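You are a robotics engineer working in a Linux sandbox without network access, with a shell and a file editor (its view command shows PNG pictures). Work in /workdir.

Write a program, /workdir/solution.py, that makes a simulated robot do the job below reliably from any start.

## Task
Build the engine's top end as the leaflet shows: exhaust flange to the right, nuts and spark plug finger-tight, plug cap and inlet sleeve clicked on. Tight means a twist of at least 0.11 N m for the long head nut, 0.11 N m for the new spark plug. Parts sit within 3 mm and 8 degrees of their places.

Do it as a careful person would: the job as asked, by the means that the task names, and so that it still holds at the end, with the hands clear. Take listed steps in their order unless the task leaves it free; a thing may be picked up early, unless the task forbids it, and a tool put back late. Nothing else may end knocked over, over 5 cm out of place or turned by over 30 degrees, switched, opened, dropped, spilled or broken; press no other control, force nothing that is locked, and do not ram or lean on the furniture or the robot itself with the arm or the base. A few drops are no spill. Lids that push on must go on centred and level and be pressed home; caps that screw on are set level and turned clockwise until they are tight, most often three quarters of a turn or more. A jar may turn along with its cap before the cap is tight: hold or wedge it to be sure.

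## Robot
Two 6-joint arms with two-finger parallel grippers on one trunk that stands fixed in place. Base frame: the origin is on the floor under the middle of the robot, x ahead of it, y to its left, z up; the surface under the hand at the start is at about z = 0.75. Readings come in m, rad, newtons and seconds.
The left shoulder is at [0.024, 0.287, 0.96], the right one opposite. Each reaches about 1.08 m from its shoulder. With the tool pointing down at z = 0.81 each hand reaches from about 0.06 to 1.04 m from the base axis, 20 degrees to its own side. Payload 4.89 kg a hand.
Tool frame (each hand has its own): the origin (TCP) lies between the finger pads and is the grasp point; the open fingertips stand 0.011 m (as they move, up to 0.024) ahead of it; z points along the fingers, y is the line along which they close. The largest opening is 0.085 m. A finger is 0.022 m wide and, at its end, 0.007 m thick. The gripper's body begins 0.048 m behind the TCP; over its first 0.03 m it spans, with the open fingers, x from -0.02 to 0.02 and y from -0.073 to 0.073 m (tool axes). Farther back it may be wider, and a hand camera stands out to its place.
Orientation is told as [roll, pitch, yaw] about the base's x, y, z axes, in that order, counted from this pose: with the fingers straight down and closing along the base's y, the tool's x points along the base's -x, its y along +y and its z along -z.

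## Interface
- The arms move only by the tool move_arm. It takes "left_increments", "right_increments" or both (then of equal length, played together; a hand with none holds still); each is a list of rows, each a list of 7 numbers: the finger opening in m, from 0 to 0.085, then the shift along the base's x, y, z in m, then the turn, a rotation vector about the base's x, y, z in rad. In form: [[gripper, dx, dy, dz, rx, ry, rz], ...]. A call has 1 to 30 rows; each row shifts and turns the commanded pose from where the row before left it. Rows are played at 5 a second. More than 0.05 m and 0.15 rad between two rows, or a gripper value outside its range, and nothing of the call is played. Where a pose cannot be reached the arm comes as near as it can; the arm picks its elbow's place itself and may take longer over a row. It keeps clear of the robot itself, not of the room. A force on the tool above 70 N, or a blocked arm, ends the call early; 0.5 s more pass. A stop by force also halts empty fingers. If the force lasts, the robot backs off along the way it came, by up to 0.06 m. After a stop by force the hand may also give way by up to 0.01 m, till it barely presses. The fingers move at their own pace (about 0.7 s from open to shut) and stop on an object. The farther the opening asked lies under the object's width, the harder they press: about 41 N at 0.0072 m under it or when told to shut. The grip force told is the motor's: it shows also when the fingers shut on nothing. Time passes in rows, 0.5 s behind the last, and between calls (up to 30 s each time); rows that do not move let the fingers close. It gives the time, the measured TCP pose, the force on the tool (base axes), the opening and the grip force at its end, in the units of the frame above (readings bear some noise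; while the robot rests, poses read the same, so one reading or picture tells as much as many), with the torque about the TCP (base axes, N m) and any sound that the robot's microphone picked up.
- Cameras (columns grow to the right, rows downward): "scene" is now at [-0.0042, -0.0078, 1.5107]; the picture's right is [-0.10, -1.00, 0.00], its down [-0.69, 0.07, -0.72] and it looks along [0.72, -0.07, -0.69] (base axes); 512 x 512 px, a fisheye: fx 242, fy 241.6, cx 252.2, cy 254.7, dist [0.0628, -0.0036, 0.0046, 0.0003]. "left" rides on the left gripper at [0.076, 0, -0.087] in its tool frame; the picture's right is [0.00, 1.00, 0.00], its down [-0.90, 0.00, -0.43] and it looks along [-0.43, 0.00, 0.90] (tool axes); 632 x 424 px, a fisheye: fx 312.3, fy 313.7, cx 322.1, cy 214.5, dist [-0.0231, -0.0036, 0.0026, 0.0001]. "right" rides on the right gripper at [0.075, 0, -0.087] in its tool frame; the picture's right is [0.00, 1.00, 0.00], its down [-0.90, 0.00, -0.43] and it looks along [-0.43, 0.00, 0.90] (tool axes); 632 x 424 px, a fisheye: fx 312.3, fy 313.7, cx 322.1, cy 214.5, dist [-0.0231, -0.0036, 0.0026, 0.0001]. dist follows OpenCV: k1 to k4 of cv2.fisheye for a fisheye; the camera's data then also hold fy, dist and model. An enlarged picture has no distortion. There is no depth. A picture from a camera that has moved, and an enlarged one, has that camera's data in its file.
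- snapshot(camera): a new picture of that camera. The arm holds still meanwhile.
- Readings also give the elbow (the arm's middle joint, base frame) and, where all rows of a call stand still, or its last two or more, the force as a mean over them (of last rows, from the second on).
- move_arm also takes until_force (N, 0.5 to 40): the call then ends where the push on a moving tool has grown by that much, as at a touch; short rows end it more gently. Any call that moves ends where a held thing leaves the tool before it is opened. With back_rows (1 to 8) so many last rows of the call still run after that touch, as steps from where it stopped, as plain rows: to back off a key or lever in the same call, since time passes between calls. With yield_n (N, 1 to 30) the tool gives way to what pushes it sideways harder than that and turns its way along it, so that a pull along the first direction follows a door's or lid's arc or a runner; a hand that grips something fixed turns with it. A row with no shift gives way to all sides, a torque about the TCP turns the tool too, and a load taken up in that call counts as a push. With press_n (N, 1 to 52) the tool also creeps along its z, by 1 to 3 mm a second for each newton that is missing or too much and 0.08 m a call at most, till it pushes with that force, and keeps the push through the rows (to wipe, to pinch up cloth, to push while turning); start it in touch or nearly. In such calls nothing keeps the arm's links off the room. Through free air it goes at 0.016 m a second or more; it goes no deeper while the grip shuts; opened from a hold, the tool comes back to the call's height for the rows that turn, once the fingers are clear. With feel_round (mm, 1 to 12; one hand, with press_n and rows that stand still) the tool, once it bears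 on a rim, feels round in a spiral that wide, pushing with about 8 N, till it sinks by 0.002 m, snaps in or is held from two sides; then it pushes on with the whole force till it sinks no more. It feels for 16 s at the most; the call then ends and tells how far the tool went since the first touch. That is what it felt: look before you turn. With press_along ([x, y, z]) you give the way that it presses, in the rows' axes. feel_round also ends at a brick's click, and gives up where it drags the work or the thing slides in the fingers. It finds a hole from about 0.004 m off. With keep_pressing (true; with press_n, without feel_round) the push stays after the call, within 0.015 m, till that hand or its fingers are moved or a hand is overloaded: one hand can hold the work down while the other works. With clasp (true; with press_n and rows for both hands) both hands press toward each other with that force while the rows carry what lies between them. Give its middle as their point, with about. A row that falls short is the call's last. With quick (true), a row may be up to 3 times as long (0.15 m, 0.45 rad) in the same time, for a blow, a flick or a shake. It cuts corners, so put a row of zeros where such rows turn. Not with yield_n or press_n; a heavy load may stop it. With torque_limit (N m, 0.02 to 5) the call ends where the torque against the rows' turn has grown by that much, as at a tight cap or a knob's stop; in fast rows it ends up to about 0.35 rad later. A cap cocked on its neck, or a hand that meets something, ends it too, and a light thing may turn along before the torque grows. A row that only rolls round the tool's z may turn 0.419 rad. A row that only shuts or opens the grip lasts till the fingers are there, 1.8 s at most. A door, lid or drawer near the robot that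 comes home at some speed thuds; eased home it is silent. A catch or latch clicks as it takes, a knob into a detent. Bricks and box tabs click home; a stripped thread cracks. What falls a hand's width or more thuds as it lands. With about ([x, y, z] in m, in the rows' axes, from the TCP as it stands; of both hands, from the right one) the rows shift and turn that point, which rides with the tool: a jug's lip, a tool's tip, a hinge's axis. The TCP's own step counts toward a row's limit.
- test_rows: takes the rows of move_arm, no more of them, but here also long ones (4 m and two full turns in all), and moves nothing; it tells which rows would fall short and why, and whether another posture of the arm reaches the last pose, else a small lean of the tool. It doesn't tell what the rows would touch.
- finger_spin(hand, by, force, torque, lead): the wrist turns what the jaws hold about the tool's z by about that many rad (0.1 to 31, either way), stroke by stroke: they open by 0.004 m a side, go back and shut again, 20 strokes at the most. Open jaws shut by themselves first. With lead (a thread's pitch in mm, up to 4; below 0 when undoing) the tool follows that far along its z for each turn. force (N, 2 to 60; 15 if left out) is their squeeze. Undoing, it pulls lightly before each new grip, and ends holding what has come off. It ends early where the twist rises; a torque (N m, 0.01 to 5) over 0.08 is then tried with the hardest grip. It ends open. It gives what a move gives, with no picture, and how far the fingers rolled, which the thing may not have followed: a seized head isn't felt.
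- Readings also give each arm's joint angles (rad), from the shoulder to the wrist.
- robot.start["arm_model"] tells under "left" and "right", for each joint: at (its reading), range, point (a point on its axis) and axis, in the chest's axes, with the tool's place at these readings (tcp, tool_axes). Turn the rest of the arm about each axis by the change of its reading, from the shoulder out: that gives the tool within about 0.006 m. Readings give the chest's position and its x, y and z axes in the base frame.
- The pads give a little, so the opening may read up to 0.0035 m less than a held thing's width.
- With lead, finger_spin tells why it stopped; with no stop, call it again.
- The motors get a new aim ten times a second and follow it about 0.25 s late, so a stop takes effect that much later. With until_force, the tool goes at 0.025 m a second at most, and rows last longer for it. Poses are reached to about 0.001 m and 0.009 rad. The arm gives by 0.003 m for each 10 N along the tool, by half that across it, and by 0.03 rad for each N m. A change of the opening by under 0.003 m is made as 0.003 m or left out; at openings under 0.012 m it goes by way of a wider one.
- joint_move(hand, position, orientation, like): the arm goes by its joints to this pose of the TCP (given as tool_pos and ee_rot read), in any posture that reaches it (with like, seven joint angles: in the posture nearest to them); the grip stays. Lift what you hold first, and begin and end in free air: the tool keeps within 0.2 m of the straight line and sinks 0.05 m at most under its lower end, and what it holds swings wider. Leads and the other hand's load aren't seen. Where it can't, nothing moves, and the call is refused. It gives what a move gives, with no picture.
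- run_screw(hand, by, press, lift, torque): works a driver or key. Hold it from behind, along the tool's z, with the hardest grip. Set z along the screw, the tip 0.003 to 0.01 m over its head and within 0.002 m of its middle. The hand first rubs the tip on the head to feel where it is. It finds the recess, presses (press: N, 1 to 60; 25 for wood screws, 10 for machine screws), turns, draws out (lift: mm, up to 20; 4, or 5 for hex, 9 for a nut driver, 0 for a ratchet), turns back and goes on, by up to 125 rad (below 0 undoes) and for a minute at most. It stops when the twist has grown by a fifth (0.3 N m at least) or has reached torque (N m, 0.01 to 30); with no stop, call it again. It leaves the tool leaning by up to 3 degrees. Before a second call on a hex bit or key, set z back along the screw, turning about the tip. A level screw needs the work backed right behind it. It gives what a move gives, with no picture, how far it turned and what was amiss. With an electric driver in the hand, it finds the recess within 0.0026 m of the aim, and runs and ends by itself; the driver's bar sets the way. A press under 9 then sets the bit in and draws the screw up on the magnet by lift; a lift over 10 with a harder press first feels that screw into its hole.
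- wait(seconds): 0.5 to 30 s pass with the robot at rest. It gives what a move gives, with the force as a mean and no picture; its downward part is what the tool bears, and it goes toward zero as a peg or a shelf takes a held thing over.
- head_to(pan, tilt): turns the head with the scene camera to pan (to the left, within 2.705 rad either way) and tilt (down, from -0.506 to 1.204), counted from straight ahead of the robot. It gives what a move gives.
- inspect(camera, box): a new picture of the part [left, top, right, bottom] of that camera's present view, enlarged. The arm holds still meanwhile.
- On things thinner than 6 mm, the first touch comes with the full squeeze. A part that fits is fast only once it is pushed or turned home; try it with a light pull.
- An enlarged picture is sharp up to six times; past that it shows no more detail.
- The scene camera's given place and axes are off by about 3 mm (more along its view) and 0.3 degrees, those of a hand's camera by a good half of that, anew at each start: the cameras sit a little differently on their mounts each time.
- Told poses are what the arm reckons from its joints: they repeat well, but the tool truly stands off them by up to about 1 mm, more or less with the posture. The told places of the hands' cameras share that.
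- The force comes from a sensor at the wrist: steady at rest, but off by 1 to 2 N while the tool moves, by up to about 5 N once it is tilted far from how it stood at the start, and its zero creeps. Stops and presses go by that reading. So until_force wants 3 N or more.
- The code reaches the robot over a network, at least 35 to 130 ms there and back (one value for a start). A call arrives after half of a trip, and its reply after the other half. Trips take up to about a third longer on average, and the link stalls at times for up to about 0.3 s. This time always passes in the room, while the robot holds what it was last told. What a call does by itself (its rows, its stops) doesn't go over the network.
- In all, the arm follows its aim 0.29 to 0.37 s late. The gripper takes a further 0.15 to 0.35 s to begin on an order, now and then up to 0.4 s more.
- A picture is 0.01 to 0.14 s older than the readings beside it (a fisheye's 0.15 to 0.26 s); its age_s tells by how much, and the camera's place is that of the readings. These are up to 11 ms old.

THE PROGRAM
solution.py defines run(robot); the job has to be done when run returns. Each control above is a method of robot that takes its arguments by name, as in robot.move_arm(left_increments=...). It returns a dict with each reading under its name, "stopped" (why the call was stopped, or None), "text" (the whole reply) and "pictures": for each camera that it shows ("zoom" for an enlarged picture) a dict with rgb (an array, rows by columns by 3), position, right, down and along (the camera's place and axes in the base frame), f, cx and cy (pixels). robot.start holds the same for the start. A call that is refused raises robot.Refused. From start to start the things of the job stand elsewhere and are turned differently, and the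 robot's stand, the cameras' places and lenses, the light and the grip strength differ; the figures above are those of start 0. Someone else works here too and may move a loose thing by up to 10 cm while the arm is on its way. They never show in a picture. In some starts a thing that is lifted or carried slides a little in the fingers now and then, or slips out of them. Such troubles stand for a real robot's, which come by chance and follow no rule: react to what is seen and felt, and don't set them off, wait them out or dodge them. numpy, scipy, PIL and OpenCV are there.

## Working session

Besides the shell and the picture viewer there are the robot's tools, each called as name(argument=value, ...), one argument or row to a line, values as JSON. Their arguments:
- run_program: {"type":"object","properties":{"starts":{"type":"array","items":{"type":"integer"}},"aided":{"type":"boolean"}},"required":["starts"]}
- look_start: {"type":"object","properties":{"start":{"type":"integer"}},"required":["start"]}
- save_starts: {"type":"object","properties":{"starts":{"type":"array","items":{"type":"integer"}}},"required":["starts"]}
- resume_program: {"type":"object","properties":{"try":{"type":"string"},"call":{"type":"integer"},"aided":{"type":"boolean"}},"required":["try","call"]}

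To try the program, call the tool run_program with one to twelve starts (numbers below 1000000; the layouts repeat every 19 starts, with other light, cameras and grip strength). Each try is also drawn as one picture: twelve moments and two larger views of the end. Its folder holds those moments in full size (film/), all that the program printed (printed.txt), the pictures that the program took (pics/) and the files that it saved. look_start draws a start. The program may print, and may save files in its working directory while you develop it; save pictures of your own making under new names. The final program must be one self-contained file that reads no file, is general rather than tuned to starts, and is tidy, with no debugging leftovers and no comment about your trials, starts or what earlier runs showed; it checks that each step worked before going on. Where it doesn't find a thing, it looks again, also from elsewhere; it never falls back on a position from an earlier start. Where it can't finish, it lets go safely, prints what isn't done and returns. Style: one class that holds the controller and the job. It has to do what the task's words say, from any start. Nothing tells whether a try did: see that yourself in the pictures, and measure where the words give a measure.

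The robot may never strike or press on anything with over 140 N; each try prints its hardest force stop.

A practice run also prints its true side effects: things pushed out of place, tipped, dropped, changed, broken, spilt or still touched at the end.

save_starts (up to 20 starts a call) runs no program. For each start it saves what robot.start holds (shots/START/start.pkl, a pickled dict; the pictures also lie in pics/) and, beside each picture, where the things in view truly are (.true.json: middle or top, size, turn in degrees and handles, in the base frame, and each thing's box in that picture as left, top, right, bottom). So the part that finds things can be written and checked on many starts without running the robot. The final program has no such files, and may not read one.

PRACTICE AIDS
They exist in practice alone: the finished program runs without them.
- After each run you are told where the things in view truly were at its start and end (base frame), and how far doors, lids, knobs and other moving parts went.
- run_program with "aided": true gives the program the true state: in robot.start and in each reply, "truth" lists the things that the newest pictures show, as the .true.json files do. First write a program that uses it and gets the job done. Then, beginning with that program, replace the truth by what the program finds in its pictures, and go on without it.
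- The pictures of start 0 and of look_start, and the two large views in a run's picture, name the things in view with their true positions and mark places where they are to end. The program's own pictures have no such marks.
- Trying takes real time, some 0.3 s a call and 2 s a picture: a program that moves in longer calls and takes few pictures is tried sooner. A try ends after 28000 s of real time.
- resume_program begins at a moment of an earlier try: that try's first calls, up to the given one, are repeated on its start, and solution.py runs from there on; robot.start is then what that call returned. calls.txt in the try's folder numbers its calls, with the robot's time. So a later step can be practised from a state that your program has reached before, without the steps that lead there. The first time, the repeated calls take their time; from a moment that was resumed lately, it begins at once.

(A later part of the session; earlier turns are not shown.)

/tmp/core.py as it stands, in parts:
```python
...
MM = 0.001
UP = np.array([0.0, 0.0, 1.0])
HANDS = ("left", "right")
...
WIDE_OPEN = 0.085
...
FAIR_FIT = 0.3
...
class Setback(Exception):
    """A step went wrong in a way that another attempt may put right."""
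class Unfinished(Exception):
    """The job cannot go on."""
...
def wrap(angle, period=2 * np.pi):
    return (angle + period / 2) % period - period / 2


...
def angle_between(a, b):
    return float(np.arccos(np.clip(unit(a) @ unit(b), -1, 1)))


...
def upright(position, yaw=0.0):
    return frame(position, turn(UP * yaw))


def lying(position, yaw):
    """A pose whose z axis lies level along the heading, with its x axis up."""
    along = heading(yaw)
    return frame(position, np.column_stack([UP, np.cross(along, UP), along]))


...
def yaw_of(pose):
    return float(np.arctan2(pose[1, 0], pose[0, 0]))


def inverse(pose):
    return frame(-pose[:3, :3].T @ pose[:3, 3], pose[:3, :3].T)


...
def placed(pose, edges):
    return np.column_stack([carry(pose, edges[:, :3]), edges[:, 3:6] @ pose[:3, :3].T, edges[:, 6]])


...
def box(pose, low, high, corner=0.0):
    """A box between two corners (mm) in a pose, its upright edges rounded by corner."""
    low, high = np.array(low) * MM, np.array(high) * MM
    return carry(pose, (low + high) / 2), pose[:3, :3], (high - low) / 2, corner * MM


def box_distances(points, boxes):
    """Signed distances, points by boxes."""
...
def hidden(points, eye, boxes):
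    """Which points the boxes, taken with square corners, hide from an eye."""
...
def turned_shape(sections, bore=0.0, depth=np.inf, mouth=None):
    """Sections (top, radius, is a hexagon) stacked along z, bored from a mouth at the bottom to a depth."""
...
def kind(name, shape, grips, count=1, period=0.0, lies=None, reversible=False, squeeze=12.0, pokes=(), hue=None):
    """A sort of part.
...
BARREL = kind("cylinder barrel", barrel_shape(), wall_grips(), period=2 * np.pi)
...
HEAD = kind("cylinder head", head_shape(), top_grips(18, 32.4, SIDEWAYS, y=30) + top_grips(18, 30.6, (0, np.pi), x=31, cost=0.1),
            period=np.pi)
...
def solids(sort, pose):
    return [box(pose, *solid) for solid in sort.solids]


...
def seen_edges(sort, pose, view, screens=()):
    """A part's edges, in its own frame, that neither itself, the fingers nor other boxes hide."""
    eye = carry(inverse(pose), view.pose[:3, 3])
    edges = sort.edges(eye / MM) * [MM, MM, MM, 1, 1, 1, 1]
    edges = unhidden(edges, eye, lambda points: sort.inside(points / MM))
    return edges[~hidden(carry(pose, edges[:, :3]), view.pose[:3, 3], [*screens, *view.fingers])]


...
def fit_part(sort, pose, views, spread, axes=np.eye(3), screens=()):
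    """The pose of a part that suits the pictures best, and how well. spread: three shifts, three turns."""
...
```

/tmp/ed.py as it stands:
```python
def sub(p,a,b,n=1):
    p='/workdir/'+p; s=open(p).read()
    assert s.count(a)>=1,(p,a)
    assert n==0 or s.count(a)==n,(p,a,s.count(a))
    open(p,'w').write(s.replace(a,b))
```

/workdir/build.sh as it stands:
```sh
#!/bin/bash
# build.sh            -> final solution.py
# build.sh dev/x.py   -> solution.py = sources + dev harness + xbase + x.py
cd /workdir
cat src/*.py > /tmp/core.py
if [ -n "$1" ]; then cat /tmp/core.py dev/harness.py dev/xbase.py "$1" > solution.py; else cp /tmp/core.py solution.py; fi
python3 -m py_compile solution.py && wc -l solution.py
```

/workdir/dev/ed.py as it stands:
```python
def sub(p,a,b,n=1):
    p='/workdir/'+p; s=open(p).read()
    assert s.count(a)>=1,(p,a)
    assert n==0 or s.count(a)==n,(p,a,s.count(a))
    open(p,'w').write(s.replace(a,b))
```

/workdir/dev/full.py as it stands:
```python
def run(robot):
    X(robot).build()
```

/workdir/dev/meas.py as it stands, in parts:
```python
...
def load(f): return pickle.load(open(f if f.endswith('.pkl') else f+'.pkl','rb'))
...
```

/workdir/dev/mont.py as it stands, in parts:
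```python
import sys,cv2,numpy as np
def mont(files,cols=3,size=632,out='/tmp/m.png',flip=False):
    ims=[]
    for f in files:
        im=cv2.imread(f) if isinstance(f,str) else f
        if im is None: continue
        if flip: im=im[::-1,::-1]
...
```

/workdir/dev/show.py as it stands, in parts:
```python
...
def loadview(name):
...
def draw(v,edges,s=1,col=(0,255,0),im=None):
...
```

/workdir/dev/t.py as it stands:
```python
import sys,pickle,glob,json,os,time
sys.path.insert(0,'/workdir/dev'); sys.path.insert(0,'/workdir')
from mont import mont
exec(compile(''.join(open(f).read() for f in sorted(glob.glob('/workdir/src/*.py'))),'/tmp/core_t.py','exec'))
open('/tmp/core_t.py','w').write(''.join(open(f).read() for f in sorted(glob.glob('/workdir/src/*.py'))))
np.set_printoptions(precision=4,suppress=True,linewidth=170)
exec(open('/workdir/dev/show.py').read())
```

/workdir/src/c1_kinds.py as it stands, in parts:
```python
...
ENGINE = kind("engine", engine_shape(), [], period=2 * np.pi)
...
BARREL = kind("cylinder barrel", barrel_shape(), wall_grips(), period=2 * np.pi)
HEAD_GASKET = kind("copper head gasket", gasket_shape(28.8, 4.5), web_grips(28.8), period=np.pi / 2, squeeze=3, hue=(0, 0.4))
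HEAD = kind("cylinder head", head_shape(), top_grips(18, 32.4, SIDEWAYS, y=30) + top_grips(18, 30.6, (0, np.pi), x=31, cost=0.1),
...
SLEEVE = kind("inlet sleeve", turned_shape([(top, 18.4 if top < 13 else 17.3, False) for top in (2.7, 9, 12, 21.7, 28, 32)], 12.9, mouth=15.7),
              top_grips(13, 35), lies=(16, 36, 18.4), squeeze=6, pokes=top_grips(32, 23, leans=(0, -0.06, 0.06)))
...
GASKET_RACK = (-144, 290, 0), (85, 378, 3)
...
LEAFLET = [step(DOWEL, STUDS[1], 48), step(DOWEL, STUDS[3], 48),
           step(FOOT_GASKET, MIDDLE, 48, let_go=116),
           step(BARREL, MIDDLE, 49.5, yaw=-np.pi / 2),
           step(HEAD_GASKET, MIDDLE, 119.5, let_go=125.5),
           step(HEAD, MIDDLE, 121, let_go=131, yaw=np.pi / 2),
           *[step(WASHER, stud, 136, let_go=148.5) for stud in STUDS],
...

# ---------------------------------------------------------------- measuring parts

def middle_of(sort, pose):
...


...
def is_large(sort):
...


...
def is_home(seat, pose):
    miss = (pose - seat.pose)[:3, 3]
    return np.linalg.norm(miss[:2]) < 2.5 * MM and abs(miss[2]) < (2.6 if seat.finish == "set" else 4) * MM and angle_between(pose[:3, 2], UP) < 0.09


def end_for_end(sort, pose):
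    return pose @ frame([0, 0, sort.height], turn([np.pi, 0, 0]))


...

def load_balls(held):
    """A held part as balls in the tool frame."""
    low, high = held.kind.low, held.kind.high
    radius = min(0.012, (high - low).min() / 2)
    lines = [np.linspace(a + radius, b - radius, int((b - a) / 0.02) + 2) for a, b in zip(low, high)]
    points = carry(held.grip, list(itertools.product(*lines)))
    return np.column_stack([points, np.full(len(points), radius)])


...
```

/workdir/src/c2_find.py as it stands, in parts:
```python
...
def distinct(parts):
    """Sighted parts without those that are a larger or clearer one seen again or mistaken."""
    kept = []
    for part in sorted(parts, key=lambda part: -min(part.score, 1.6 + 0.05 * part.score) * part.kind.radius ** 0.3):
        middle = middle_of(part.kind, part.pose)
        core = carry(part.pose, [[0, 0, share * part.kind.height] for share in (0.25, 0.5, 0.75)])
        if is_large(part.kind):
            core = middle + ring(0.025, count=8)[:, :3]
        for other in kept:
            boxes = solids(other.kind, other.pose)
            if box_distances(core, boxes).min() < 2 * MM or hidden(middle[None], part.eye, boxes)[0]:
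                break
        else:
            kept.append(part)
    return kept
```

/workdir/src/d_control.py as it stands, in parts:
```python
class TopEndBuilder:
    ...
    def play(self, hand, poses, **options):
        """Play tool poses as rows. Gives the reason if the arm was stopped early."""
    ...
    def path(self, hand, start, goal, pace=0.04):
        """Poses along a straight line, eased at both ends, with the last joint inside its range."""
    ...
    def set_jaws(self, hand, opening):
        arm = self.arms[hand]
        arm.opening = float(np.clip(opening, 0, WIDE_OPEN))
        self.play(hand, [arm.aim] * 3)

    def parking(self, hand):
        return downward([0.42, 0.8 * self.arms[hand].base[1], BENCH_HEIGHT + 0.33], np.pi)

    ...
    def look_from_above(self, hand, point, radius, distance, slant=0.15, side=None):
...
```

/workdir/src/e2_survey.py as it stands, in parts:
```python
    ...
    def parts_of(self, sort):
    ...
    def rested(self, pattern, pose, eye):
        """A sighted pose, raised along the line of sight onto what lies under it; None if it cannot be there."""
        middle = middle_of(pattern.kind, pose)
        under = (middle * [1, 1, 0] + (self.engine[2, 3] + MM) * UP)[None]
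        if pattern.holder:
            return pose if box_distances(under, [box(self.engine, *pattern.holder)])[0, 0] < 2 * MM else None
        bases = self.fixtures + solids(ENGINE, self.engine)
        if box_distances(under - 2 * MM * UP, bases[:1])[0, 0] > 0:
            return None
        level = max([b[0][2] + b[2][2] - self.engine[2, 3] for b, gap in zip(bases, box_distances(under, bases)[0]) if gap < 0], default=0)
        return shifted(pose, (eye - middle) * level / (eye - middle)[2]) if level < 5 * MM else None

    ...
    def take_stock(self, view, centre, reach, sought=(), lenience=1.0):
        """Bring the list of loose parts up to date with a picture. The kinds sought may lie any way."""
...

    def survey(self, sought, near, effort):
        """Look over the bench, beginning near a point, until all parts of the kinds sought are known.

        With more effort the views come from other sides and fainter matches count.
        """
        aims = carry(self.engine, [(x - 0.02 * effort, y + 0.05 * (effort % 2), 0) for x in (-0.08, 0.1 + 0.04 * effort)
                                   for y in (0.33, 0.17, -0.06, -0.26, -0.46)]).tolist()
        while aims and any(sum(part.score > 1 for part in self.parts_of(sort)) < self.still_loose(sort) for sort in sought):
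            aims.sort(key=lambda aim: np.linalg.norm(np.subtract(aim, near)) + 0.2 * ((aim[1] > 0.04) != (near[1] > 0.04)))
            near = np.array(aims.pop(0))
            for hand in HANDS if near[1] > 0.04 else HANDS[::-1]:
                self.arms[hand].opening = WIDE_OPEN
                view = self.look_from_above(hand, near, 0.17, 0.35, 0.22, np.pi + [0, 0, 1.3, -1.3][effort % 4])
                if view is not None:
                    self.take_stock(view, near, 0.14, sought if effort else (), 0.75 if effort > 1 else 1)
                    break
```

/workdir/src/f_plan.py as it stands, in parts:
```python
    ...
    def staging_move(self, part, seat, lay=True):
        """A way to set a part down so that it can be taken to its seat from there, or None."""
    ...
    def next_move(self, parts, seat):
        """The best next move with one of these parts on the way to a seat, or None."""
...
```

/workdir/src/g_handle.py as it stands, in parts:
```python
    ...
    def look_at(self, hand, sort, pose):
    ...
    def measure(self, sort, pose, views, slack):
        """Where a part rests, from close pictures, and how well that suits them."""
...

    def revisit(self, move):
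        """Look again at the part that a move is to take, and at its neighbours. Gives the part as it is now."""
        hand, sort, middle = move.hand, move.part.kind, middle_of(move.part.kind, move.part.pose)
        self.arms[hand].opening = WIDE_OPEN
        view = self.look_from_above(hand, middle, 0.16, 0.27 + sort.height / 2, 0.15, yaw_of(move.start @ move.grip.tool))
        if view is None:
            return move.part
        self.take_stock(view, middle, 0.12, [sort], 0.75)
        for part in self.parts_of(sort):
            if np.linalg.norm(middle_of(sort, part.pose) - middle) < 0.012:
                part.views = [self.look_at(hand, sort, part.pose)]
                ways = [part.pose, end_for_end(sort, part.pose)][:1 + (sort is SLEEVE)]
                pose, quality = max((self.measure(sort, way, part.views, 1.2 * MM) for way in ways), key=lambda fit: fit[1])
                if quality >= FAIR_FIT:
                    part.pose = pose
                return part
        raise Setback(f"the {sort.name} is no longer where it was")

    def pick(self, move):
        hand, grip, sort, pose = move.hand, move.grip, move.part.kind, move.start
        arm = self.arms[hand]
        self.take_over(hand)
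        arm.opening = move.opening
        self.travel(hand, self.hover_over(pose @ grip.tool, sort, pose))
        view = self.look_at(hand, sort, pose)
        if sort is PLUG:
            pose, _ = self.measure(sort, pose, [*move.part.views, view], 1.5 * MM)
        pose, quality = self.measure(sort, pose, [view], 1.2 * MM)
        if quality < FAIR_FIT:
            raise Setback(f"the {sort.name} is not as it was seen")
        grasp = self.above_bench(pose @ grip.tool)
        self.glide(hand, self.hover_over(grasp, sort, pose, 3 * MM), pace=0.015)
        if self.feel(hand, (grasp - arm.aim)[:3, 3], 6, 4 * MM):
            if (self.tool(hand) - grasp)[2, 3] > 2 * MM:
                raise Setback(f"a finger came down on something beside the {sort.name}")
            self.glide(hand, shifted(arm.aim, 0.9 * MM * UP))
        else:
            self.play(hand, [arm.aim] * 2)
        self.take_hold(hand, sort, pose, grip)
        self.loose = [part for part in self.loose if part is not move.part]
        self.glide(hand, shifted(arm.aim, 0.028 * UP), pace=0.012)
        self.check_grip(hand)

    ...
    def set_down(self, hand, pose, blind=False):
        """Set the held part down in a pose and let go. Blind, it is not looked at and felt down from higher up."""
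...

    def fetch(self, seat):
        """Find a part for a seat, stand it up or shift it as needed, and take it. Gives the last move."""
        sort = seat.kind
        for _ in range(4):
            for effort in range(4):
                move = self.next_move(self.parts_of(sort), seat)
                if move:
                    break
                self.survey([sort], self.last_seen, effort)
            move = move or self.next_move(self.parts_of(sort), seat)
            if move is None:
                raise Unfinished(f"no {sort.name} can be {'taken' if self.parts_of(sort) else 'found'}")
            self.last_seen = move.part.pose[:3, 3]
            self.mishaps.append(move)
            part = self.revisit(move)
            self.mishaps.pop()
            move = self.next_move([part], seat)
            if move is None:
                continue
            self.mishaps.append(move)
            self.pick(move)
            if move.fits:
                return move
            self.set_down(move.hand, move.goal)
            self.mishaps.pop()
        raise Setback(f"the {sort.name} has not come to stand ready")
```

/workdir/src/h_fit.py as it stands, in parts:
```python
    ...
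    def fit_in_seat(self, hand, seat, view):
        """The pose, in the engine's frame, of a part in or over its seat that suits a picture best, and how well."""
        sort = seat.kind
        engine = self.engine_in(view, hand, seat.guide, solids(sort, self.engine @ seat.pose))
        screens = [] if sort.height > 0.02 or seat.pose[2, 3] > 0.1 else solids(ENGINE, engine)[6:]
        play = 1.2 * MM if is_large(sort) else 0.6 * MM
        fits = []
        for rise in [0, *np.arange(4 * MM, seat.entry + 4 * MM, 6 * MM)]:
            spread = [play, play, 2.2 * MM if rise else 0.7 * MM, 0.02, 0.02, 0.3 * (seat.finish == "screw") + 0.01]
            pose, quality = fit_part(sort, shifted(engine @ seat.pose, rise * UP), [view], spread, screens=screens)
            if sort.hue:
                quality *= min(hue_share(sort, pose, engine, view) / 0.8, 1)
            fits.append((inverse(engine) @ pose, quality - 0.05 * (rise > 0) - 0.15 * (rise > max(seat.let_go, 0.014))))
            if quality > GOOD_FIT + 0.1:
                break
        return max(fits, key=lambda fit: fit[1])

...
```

View /tmp/m.png

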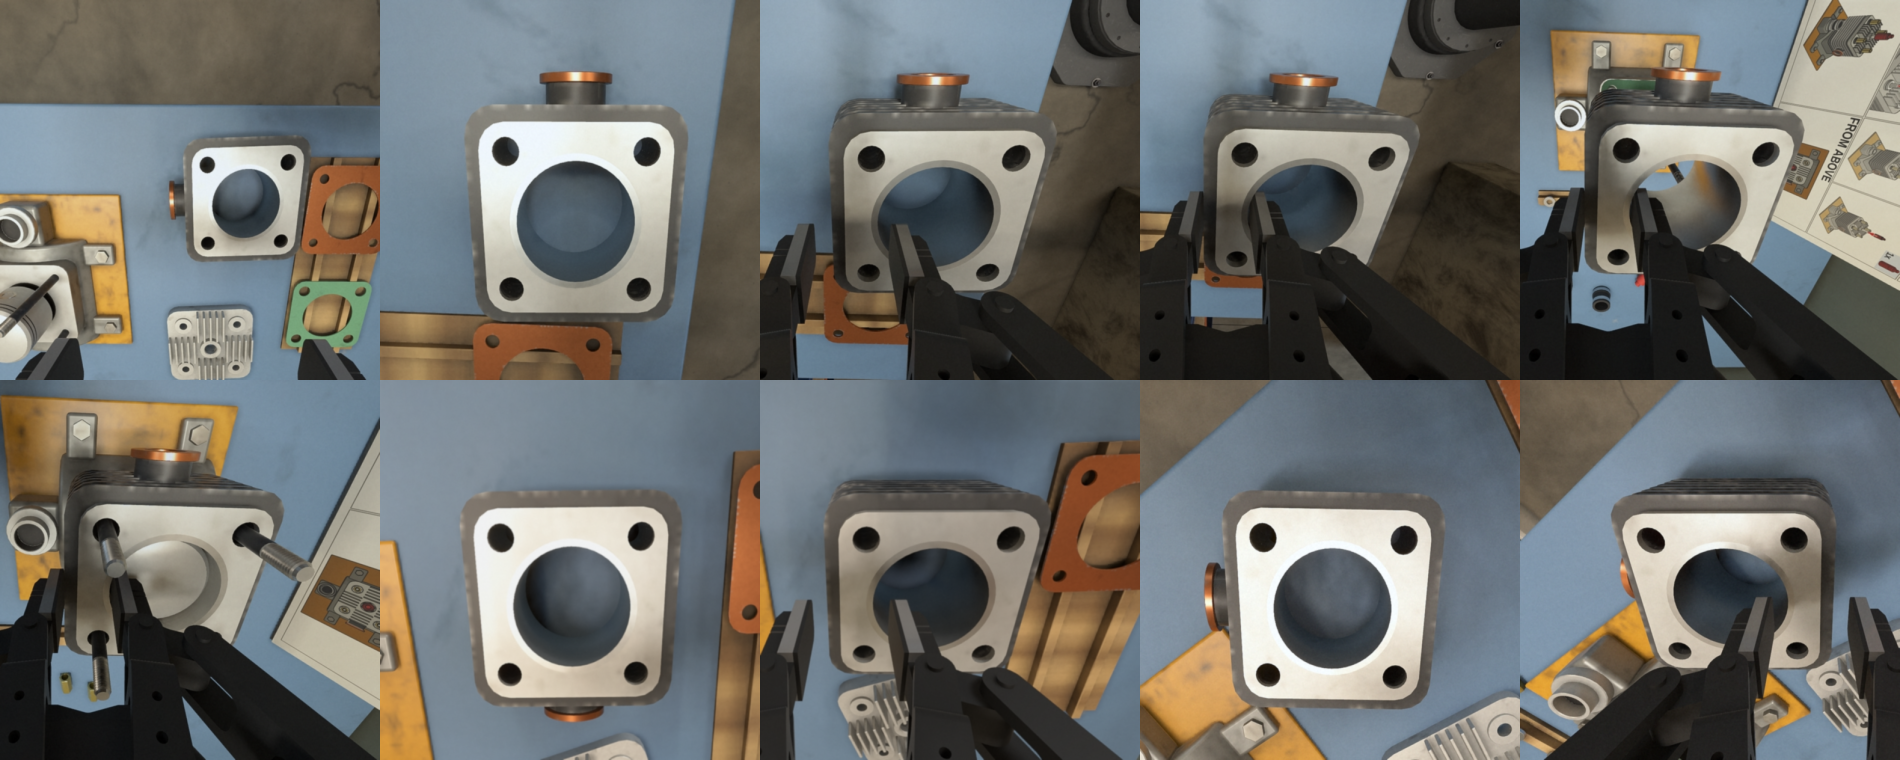

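```bash
cd /workdir && grep -B8 -A4 "Trying" runs/026_start9/printed.txt | cut -c1-220; cd dev; cat > q.py <<'EOF'
from t import *
FL=kind("exhaust flange", turned_shape([(9.5, 14, False), (13.75, 17.7, False)]), [])
P=lying(np.array([52,0,33.5])*MM,0)
ims=[]
for f in sorted(glob.glob('/workdir/runs/02[2-9]*/*barrel_measure.fit')+glob.glob('/workdir/runs/02[2-9]*/*barrel_fit_in_seat.fit')):
    F=pickle.load(open(f,'rb')); v=loadview(os.path.dirname(f)+'/'+F['view']); R=[]
    for k in range(4):
        way=F['end']@upright((0,0,0),k*np.pi/2); sc=solids(BARREL,way)[:2]
        p,q=fit_part(FL,way@P,[v],[.5*MM]*3+[0,0,0],screens=sc); R.append((q,p,sc,way))
    q,p,sc,way=max(R,key=lambda r:r[0])
    print(f[14:],[round(r[0],2) for r in R],(inverse(way)@p)[:3,3]*1000)
    ims.append(draw(v,placed(p,seen_edges(FL,p,v,sc))))
mont(ims[:15],5,380)
EOF
python3 q.py
```

```text
    fit 142_nut_screw_down q 0.72 d [-0.2  0.4 -1.5] t [ 0.   0.  -0.2]
 814.7 #342 r spin: tcp [ 31.3  32.5 177.2] F [ 0.4 -0.3 -0.8] gap 20.1/0.1 fingers rolled: 2.251 | strokes: 3 | stopped: the twist at the wrist rose to the torque asked for
    fit 143_engine_engine_in q 0.74 d [-0.4 -0.  -0. ] t [ 0. -0. -0.]
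    fit 144_nut_fit_in_seat q 0.76 d [ 0.2 -0.   0. ] t [  0.5  -0.1 -17.1]
  SEAT long head nut (array([0.3, 0.1, 0. ]), np.float64(0.5))
STATE n11 call 345 clock 819.7
===== 11 long head nut
    stock 145 at [  -8. -238.] + - nut[-8, -238]1.1
Trying again: the long head nut is no longer where it was.
 827.6 #349 r jaws 90.3: tcp [  23.6 -238.6  202.6] F [0.1 0.2 0.1] gap 85.3/0.1 
    stock 146 at [  41. -194.] + -
    fit 147_nut_measure q 0.73 d [-0.1 -0.6 -1.3] t [-0.5  0.  -0. ]
  pick long head nut right at [  40.9 -194.1    6.4] lean 30 w 15/24 cost 1.2 -> (array([  49.5, -220.1,    0. ]), '')
    fit 148_nut_measure q 0.00 d [0. 0. 0.] t [0. 0. 0.]
Trying again: the long head nut is not as it was seen.
 838.0 #357 r jaws 28.5: tcp [  29.7 -198.2   52.3] F [1.  1.1 0.3] gap 28.6/0.0 
    stock 149 at [ -21. -245.] + nutL[102, -267]2.0 - nutL[41, -194]2.0
    fit 150_nut_measure q 0.76 d [-0.1 -0.8 -0.7] t [ 2.9 -0.   0. ]
  pick long head nut right at [ -20.2 -244.6    6.4] lean 25 w 15/24 cost 1.5 -> (array([   9.5, -220. ,    0. ]), '')
--
    stock 242 at [ -36. -377.] + -
    fit 243_sleeve_measure q 0.88 d [-0.3  0.3  0.2] t [-0. -0.  0.]
    fit 244_sleeve_measure q 0.67 d [ 1.2 -0.1  0. ] t [ 0. -0.  0.]
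  pick inlet sleeve right at [ -36.4 -377.2   16.2] lean 7 w 35/44 cost 0.3 -> seat
    fit 245_sleeve_measure q 0.78 d [-0.6 -0.5  0. ] t [ 0. -0.  0.]
1877.2 #624 r until_force=6: tcp [ -39.6 -378.4   37. ] F [ 0.7 -0.4 -0.1] gap 44.5/0.0 
1880.6 #626 r : tcp [ -39.7 -378.4   37.5] F [ 0.7 -0.1  0. ] gap 37.1/1.3 stopped in row 3 (right hand): the held thing left the tool
1880.6 #626 r jaws 29.0: tcp [ -39.7 -378.4   37.5] F [ 0.7 -0.1  0. ] gap 37.1/1.3 stopped in row 3 (right hand): the held thing left the tool
Trying again: the fingers did not close on the inlet sleeve.
1883.2 #628 r jaws 38.0: tcp [ -39.7 -378.5   38.1] F [ 1.  -0.3 -0.2] gap 38.1/0.0 
    stock 246 at [ -36. -377.] + -
    fit 247_sleeve_measure q 0.89 d [-1.   0.3  0.2] t [-0. -0.  0.]
    fit 248_sleeve_measure q 0.63 d [ 0.6 -0.1  0. ] t [ 0. -0.  0.]
022_start0/011_barrel_measure.fit [0.56, 0.0, 0.0, 0.0] [52.5737  0.0465 33.6727]
022_start0/012_barrel_measure.fit [0.8, 0.0, 0.04, 0.1] [52.2989  0.0832 33.7663]
024_start2/044_barrel_measure.fit [0.59, 0.01, 0.01, 0.0] [52.5075 -0.0364 33.6996]
024_start2/045_barrel_measure.fit [0.0, 0.0, 0.01, 0.02] [52.0044  0.0407 33.5247]
024_start2/051_barrel_fit_in_seat.fit [0.61, 0.0, 0.14, 0.27] [52.5829  0.1385 33.7864]
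025_start2/021_barrel_measure.fit [0.56, 0.01, 0.0, 0.0] [52.5464 -0.0179 33.7213]
025_start2/022_barrel_measure.fit [0.0, 0.01, 0.13, 0.02] [51.5788 -0.0998 33.5543]
025_start2/025_barrel_measure.fit [0.54, 0.01, 0.01, 0.0] [52.4696  0.0367 33.6514]
025_start2/026_barrel_measure.fit [0.0, 0.0, 0.06, 0.09] [51.7099 -0.0107 33.5566]
025_start2/031_barrel_fit_in_seat.fit [0.61, 0.0, 0.19, 0.23] [52.6619  0.0771 33.7695]
025_start3/021_barrel_measure.fit [0.55, 0.0, 0.0, 0.0] [52.5838 -0.0643 33.6539]
025_start3/022_barrel_measure.fit [1.0, 0.0, 0.01, 0.01] [52.3298  0.0981 33.8114]
025_start3/029_barrel_fit_in_seat.fit [0.55, 0.0, 0.17, 0.21] [52.7621  0.1222 33.8176]
026_start13/043_barrel_measure.fit [0.59, 0.0, 0.0, 0.0] [52.7122  0.0489 33.7829]
026_start13/044_barrel_measure.fit [0.0, 0.07, 0.0, 0.0] [51.9815 -0.0086 33.4906]
026_start13/050_barrel_fit_in_seat.fit [0.54, 0.0, 0.11, 0.18] [52.6641  0.2392 33.839 ]
026_start9/062_barrel_measure.fit [0.11, 0.0, 0.41, 0.0] [52.1587 -0.0622 33.4939]
026_start9/063_barrel_measure.fit [0.0, 0.0, 0.35, 0.0] [52.1505 -0.3311 33.5681]
026_start9/070_barrel_fit_in_seat.fit [0.12, 0.0, 0.57, 0.3] [52.6792 -0.2954 33.8542]
```

View /tmp/m.png

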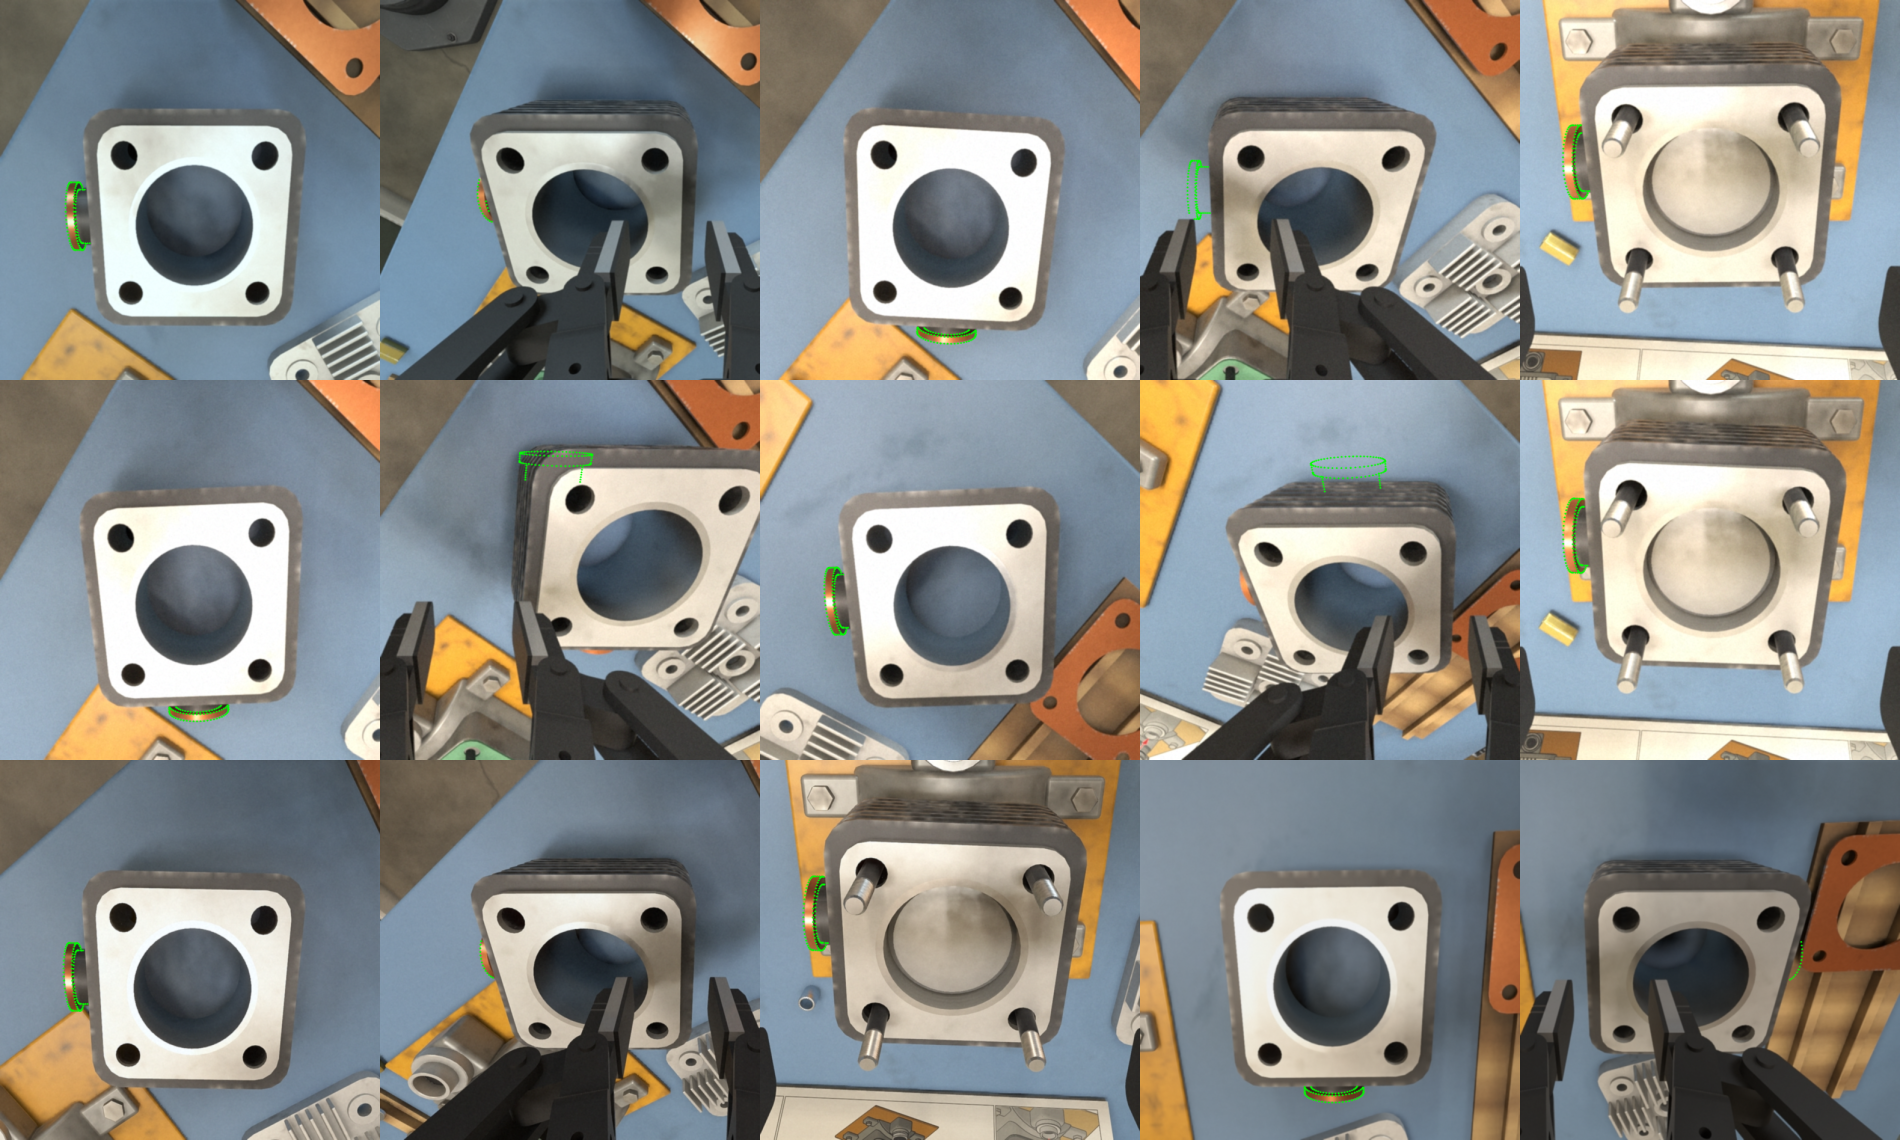

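```bash
cd /workdir/dev && cat > q.py <<'EOF'
from t import *
V=[]
for f in ['022_start0/011','024_start2/044','025_start3/021','026_start13/043','026_start9/062','025_start3/029']:
    f=glob.glob(f'/workdir/runs/{f}*.fit')[0]; F=pickle.load(open(f,'rb')); V.append((loadview(os.path.dirname(f)+'/'+F['view']),F['end']@upright((0,0,0),np.pi*('start9' in f))))
for rs,xi,xo,r in [(14,61.5,65.75,17.7),(14,62.3,66.3,17.9),(13,62.3,66.3,17.9),(12,62.3,66.3,17.9),(13,61.5,66.3,17.9),(13,63,66.3,17.9),(13,62,66,18.3),(13,62,66.5,17.5),(12.5,62,66,18)]:
    FL=kind("f", turned_shape([(xi-52, rs, False), (xo-52, r, False)]), []); P=lying(np.array([52,0,34])*MM,0)
    print(rs,xi,xo,r,[round(fit_part(FL,w@P,[v],[.5*MM]*3+[0,0,0],screens=solids(BARREL,w)[:2])[1],2) for v,w in V])
for f in sorted(glob.glob('/workdir/runs/02[2-9]*/*head_measure.fit')):
    F=pickle.load(open(f,'rb')); v=loadview(os.path.dirname(f)+'/'+F['view'])
    print(f[14:],[round(fit_part(HEAD,F['end']@upright((0,0,0),k*np.pi/2),[v],F['spread'])[1],2) for k in range(2)])
EOF
python3 q.py
```

```text
14 61.5 65.75 17.7 [0.58, 0.59, 0.56, 0.57, 0.41, 0.56]
14 62.3 66.3 17.9 [0.72, 0.77, 0.76, 0.72, 0.49, 0.82]
13 62.3 66.3 17.9 [0.61, 0.68, 0.61, 0.76, 0.57, 0.73]
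12 62.3 66.3 17.9 [0.53, 0.77, 0.59, 0.76, 0.64, 0.68]
13 61.5 66.3 17.9 [0.5, 0.53, 0.51, 0.55, 0.28, 0.55]
13 63 66.3 17.9 [0.61, 0.62, 0.58, 0.6, 0.47, 0.62]
13 62 66 18.3 [0.41, 0.51, 0.48, 0.53, 0.5, 0.44]
13 62 66.5 17.5 [0.45, 0.36, 0.37, 0.34, 0.26, 0.46]
12.5 62 66 18 [0.42, 0.6, 0.56, 0.69, 0.54, 0.64]
022_start0/029_head_measure.fit [0.88, 0.67]
022_start0/030_head_measure.fit [0.75, 0.62]
024_start2/062_head_measure.fit [0.76, 0.62]
024_start2/063_head_measure.fit [0.75, 0.59]
025_start2/044_head_measure.fit [0.76, 0.62]
025_start2/045_head_measure.fit [0.75, 0.59]
025_start3/040_head_measure.fit [0.81, 0.68]
025_start3/041_head_measure.fit [0.74, 0.58]
026_start13/062_head_measure.fit [0.77, 0.65]
026_start13/063_head_measure.fit [0.82, 0.6]
026_start9/081_head_measure.fit [0.82, 0.66]
026_start9/082_head_measure.fit [0.75, 0.56]
```

```bash
cd /workdir/dev && cat > /tmp/e5.py <<'EOF'
from ed import sub
C='src/c1_kinds.py'; H='src/h_fit.py'; D='src/d_control.py'; G='src/g_handle.py'; P='src/f_plan.py'; F='src/c2_find.py'; S='src/e2_survey.py'
sub(C,'''HEAD_GASKET = kind(''','''FLANGE = kind("exhaust flange", turned_shape([(10.3, 13.5, False), (14.3, 17.9, False)]), [])
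HEAD_GASKET = kind(''')
sub(C,'''    miss = (pose - seat.pose)[:3, 3]
    return np.linalg.norm(miss[:2]) < 2.5 * MM and abs(miss[2]) < (2.6 if seat.finish == "set" else 4) * MM and angle_between(pose[:3, 2], UP) < 0.09
''','''    miss = (pose - seat.pose)[:3, 3]
    twist = wrap(yaw_of(pose) - yaw_of(seat.pose), seat.kind.period) if is_large(seat.kind) else 0
    return (np.linalg.norm(miss[:2]) < 2.5 * MM and abs(miss[2]) < (2.6 if seat.finish == "set" else 4) * MM
            and angle_between(pose[:3, 2], UP) < 0.09 and abs(twist) < 0.12)
''')
sub(C,'''def load_balls(''','''def quarter_turns(pose):
    return [pose @ upright((0, 0, 0), k * np.pi / 2) for k in range(4)]


def mistakable(sort, pose):
    """The poses of a part that a plan view hardly tells from this one."""
    return [pose, end_for_end(sort, pose)] if sort is SLEEVE else quarter_turns(pose)[:1 + (sort is HEAD)]


def load_balls(''')
s=open('/workdir/'+C).read()
s=s.rstrip('\n')+'''


def flange_side(pose, view):
    """A barrel's pose, turned by quarters to where a picture shows its exhaust flange, and by what margin."""
    shown = [(fit_part(FLANGE, way @ lying([52 * MM, 0, 34 * MM], 0), [view], [0.5 * MM] * 3 + [0] * 3, screens=solids(BARREL, way)[:2])[1], way)
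             for way in quarter_turns(pose)]
    shown.sort(key=lambda side: -side[0])
    return shown[0][1], shown[0][0] - shown[1][0]
'''
open('/workdir/'+C,'w').write(s)
sub(F,'''            if box_distances(core, boxes).min() < 2 * MM or hidden(middle[None], part.eye, boxes)[0]:
''','''            same = other.kind is part.kind and np.linalg.norm((middle_of(other.kind, other.pose) - middle)[:2]) < part.kind.high[0]
            if same or box_distances(core, boxes).min() < 2 * MM or hidden(middle[None], part.eye, boxes)[0]:
''')
sub(S,'''        bases = self.fixtures + solids(ENGINE, self.engine)
        if box_distances(under - 2 * MM * UP, bases[:1])[0, 0] > 0:
            return None
''','''        bases = self.fixtures + solids(ENGINE, self.engine)
        on_rack = is_large(pattern.kind) and box_distances(under, [box(self.engine, *GASKET_RACK)])[0, 0] < 2 * MM
        if box_distances(under - 2 * MM * UP, bases[:1])[0, 0] > 0 or (on_rack and pattern.kind.height < 5 * MM):
            return None
''')
sub(D,'''        arm.opening = float(np.clip(opening, 0, WIDE_OPEN))
        self.play(hand, [arm.aim] * 3)
''','''        arm.opening = float(np.clip(opening, 0, WIDE_OPEN))
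        for _ in range(3):
            if self.play(hand, [arm.aim] * 3) is None:
                break
''')
s=open('/workdir/'+G).read()
a=s.index('    def revisit('); b=s.index('    def pick(')
s=s[:a]+'''    def revisit(self, hand, part, side=None):
        """Look again at a part and its neighbours. Gives the part as it is now, or None if it is not there."""
        sort, middle = part.kind, middle_of(part.kind, part.pose)
        self.arms[hand].opening = WIDE_OPEN
        view = self.look_from_above(hand, middle, 0.16, 0.27 + sort.height / 2, 0.15, side)
        if view is None:
            return part
        self.take_stock(view, middle, 0.12, [sort], 0.75)
        for part in self.parts_of(sort):
            if np.linalg.norm(middle_of(sort, part.pose) - middle) < 0.012:
                part.views = [self.look_at(hand, sort, part.pose)]
                fits = [self.measure(sort, way, part.views, 1.2 * MM) for way in mistakable(sort, part.pose)]
                pose, quality = max(fits, key=lambda fit: fit[1])
                if quality >= FAIR_FIT:
                    part.pose = pose
                if sort is BARREL:
                    part.pose, margin = flange_side(part.pose, part.views[0])
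                    if margin < 0.2:
                        raise Setback("the exhaust flange cannot be made out")
                return part
        return None

'''+s[b:]
a=s.index('    def fetch(')
s=s[:a]+'''    def choose(self, seat):
        """The next move towards a seat. While there is none, look again, each time with more effort."""
        sort = seat.kind
        for effort in range(5):
            move = self.next_move(self.parts_of(sort), seat) or (effort > 1 and self.clearing_move(self.parts_of(sort)))
            if move:
                return move
            for part in self.parts_of(sort):
                self.revisit(self.hands_for(part.pose[:3, 3])[0], part, np.pi + effort)
            if effort < 4:
                self.survey([sort], self.last_seen, effort)
        raise Unfinished(f"no {sort.name} can be {'taken' if self.parts_of(sort) else 'found'}")

    def fetch(self, seat):
        """Find a part for a seat, stand it up or shift it as needed, and take it. Gives the last move."""
        for _ in range(10):
            move = self.choose(seat)
            self.last_seen = move.part.pose[:3, 3]
            self.mishaps.append(move)
            part = self.revisit(move.hand, move.part, yaw_of(move.start @ move.grip.tool))
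            self.mishaps.pop()
            move = part and (self.next_move([part], seat) if part.kind is seat.kind else self.staging_move(part, seat_for(part.kind)))
            if move is None:
                continue
            self.mishaps.append(move)
            self.pick(move)
            if move.fits:
                return move
            self.set_down(move.hand, move.goal)
            self.mishaps.pop()
        raise Setback(f"the {seat.kind.name} has not come to stand ready")
'''
open('/workdir/'+G,'w').write(s)
sub(C,'''# ---------------------------------------------------------------- measuring parts
''','''def seat_for(sort):
    return next(seat for seat in LEAFLET if seat.kind is sort)


# ---------------------------------------------------------------- measuring parts
''')
s=open('/workdir/'+P).read()
s=s.rstrip('\n')+'''

    def clearing_move(self, parts):
        """A move that takes away a close neighbour of one of these parts, or None."""
        gaps = [(box_distances(middle_of(part.kind, part.pose)[None], solids(other.kind, other.pose)).min() - part.kind.radius, other)
                for part in parts for other in self.loose if other.kind is not part.kind]
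        for gap, other in sorted(gaps, key=lambda pair: pair[0])[:3]:
            move = gap < 0.035 and self.staging_move(other, seat_for(other.kind))
            if move:
                return move
        return None
'''
open('/workdir/'+P,'w').write(s)
sub(S,'''            for hand in HANDS if near[1] > 0.04 else HANDS[::-1]:
''','''            for hand in self.hands_for(near):
''')
sub(S,'''    def survey(self''','''    def hands_for(self, point):
        """The hands, the one on the point's side first."""
        return HANDS if point[1] > 0.04 else HANDS[::-1]

    def survey(self''')
sub(H,'''            if sort.hue:
''','''            if sort is BARREL:
                turned, margin = flange_side(pose, view)
                pose = turned if margin > 0.15 else pose
            if sort.hue:
''')
EOF
python3 /tmp/e5.py; cat p1.py; cd ..; ./build.sh dev/full.py
```

```text
from t import *
from mock import Mock
from truth import truth
exec(open('/workdir/dev/harness.py').read())
byname={k.name:k for k in KINDS}
def setup(s):
    b=TopEndBuilder(Mock(s)); T=truth(s)
    if os.path.exists(f'/tmp/loose{s}.pkl'):
        L=pickle.load(open(f'/tmp/loose{s}.pkl','rb')); b.sheet=L[-1][1]; b.move_map(L[-2][1]); b.loose=[SimpleNamespace(kind=byname[n],pose=p) for n,p in L[:-2]]; return b
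    g=[t for t in T if t['name']=='green foot gasket'][0]['centre']
    E=upright([round((g[0]-.805)/.05)*.05+0.7745,round((g[1]-.265)/.05)*.05-0.0693,.75])
    v=make_view(b.reading['pictures']['scene']); b.sheet=shifted(matches(plan_of(v,carry(E,[.22,0,0]),.6,.004),SHEET_LOOK,.22,4)[0][1],-E[:3,3]); b.move_map(E)
    b.loose=[SimpleNamespace(kind=byname[t['name']],pose=truth_pose(t,byname[t['name']])) for t in T]
    return b
def desc(b,m):
    t=m.start@m.grip.tool; u=m.goal@m.grip.tool
    f=lambda t:f"{np.degrees(angle_between(t[:3,2],-UP)):.0f}d r{b.roll(m.hand,t):.1f} s{b.spare_reach(m.hand,t)*1000:.0f}"
    return f"{m.hand[0]} c{m.cost:.1f} w{m.grip.width*1000:.0f}/{m.opening*1000:.0f} [{f(t)}]>[{f(u)}] {np.round((m.goal[:2,3]-b.engine[:2,3])*1000)}{' LYING' if is_lying(m.goal) else ''}"
if __name__=='__main__':
  quiet=sys.argv[1]=='q'
  for s in map(int,sys.argv[1+quiet:]):
    b=setup(s); T0=time.time()
    print('== start',s,b.engine[:2,3])
    for seat in LEAFLET:
        for k in range(4):
            ps=b.parts_of(seat.kind)
            if not ps: break
            t0=time.time(); m=b.next_move(ps,seat)
            if not m: print(f' {seat.kind.name:20s} NO PLAN !!!!',[np.round((p.pose[:3,3]-b.engine[:3,3])*1000) for p in ps]); break
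            odd=is_lying(m.goal) or m.opening-m.grip.width<.008 or m.cost>2.6-1*m.fits or time.time()-t0>8 or m.goal[2,2]<.9999 or (not m.fits and not is_lying(m.start))
            if odd or not quiet: print(f' {"" if m.fits else "  stage "}{seat.kind.name.split()[-1]:8s}',desc(b,m),f'{time.time()-t0:.1f}s')
            if m.fits: b.loose=[q for q in b.loose if q is not m.part]; break
            m.part.pose=m.goal
        b.fitted.append(SimpleNamespace(kind=seat.kind,pose=b.engine@seat.pose))
    print('   t',round(time.time()-T0))
1918 solution.py
```

```bash
cd /workdir/dev && python3 - <<'EOF'
from ed import sub
sub('src/f_plan.py','for other in self.loose if other.kind is not part.kind]','for other in self.loose if other.kind is not part.kind and other.kind.height > 5 * MM]')
EOF
cd ..; cat > dev/rep.sh <<'EOF'
#!/bin/bash
# rep.sh RUNPREFIX : short report of dev runs
for d in /workdir/runs/$1*; do echo "#### $d"; grep -n "Trying\|While\|Stopped\|Not done\|is built\|Traceback\|Error\|TRAVEL\|SEAT.*None" $d/printed.txt | cut -c1-220; grep -c "  pick" $d/printed.txt; done
EOF
chmod +x dev/rep.sh; ./build.sh dev/full.py; python3 -m pyflakes solution.py 2>/dev/null | head
```

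```text
1918 solution.py
```

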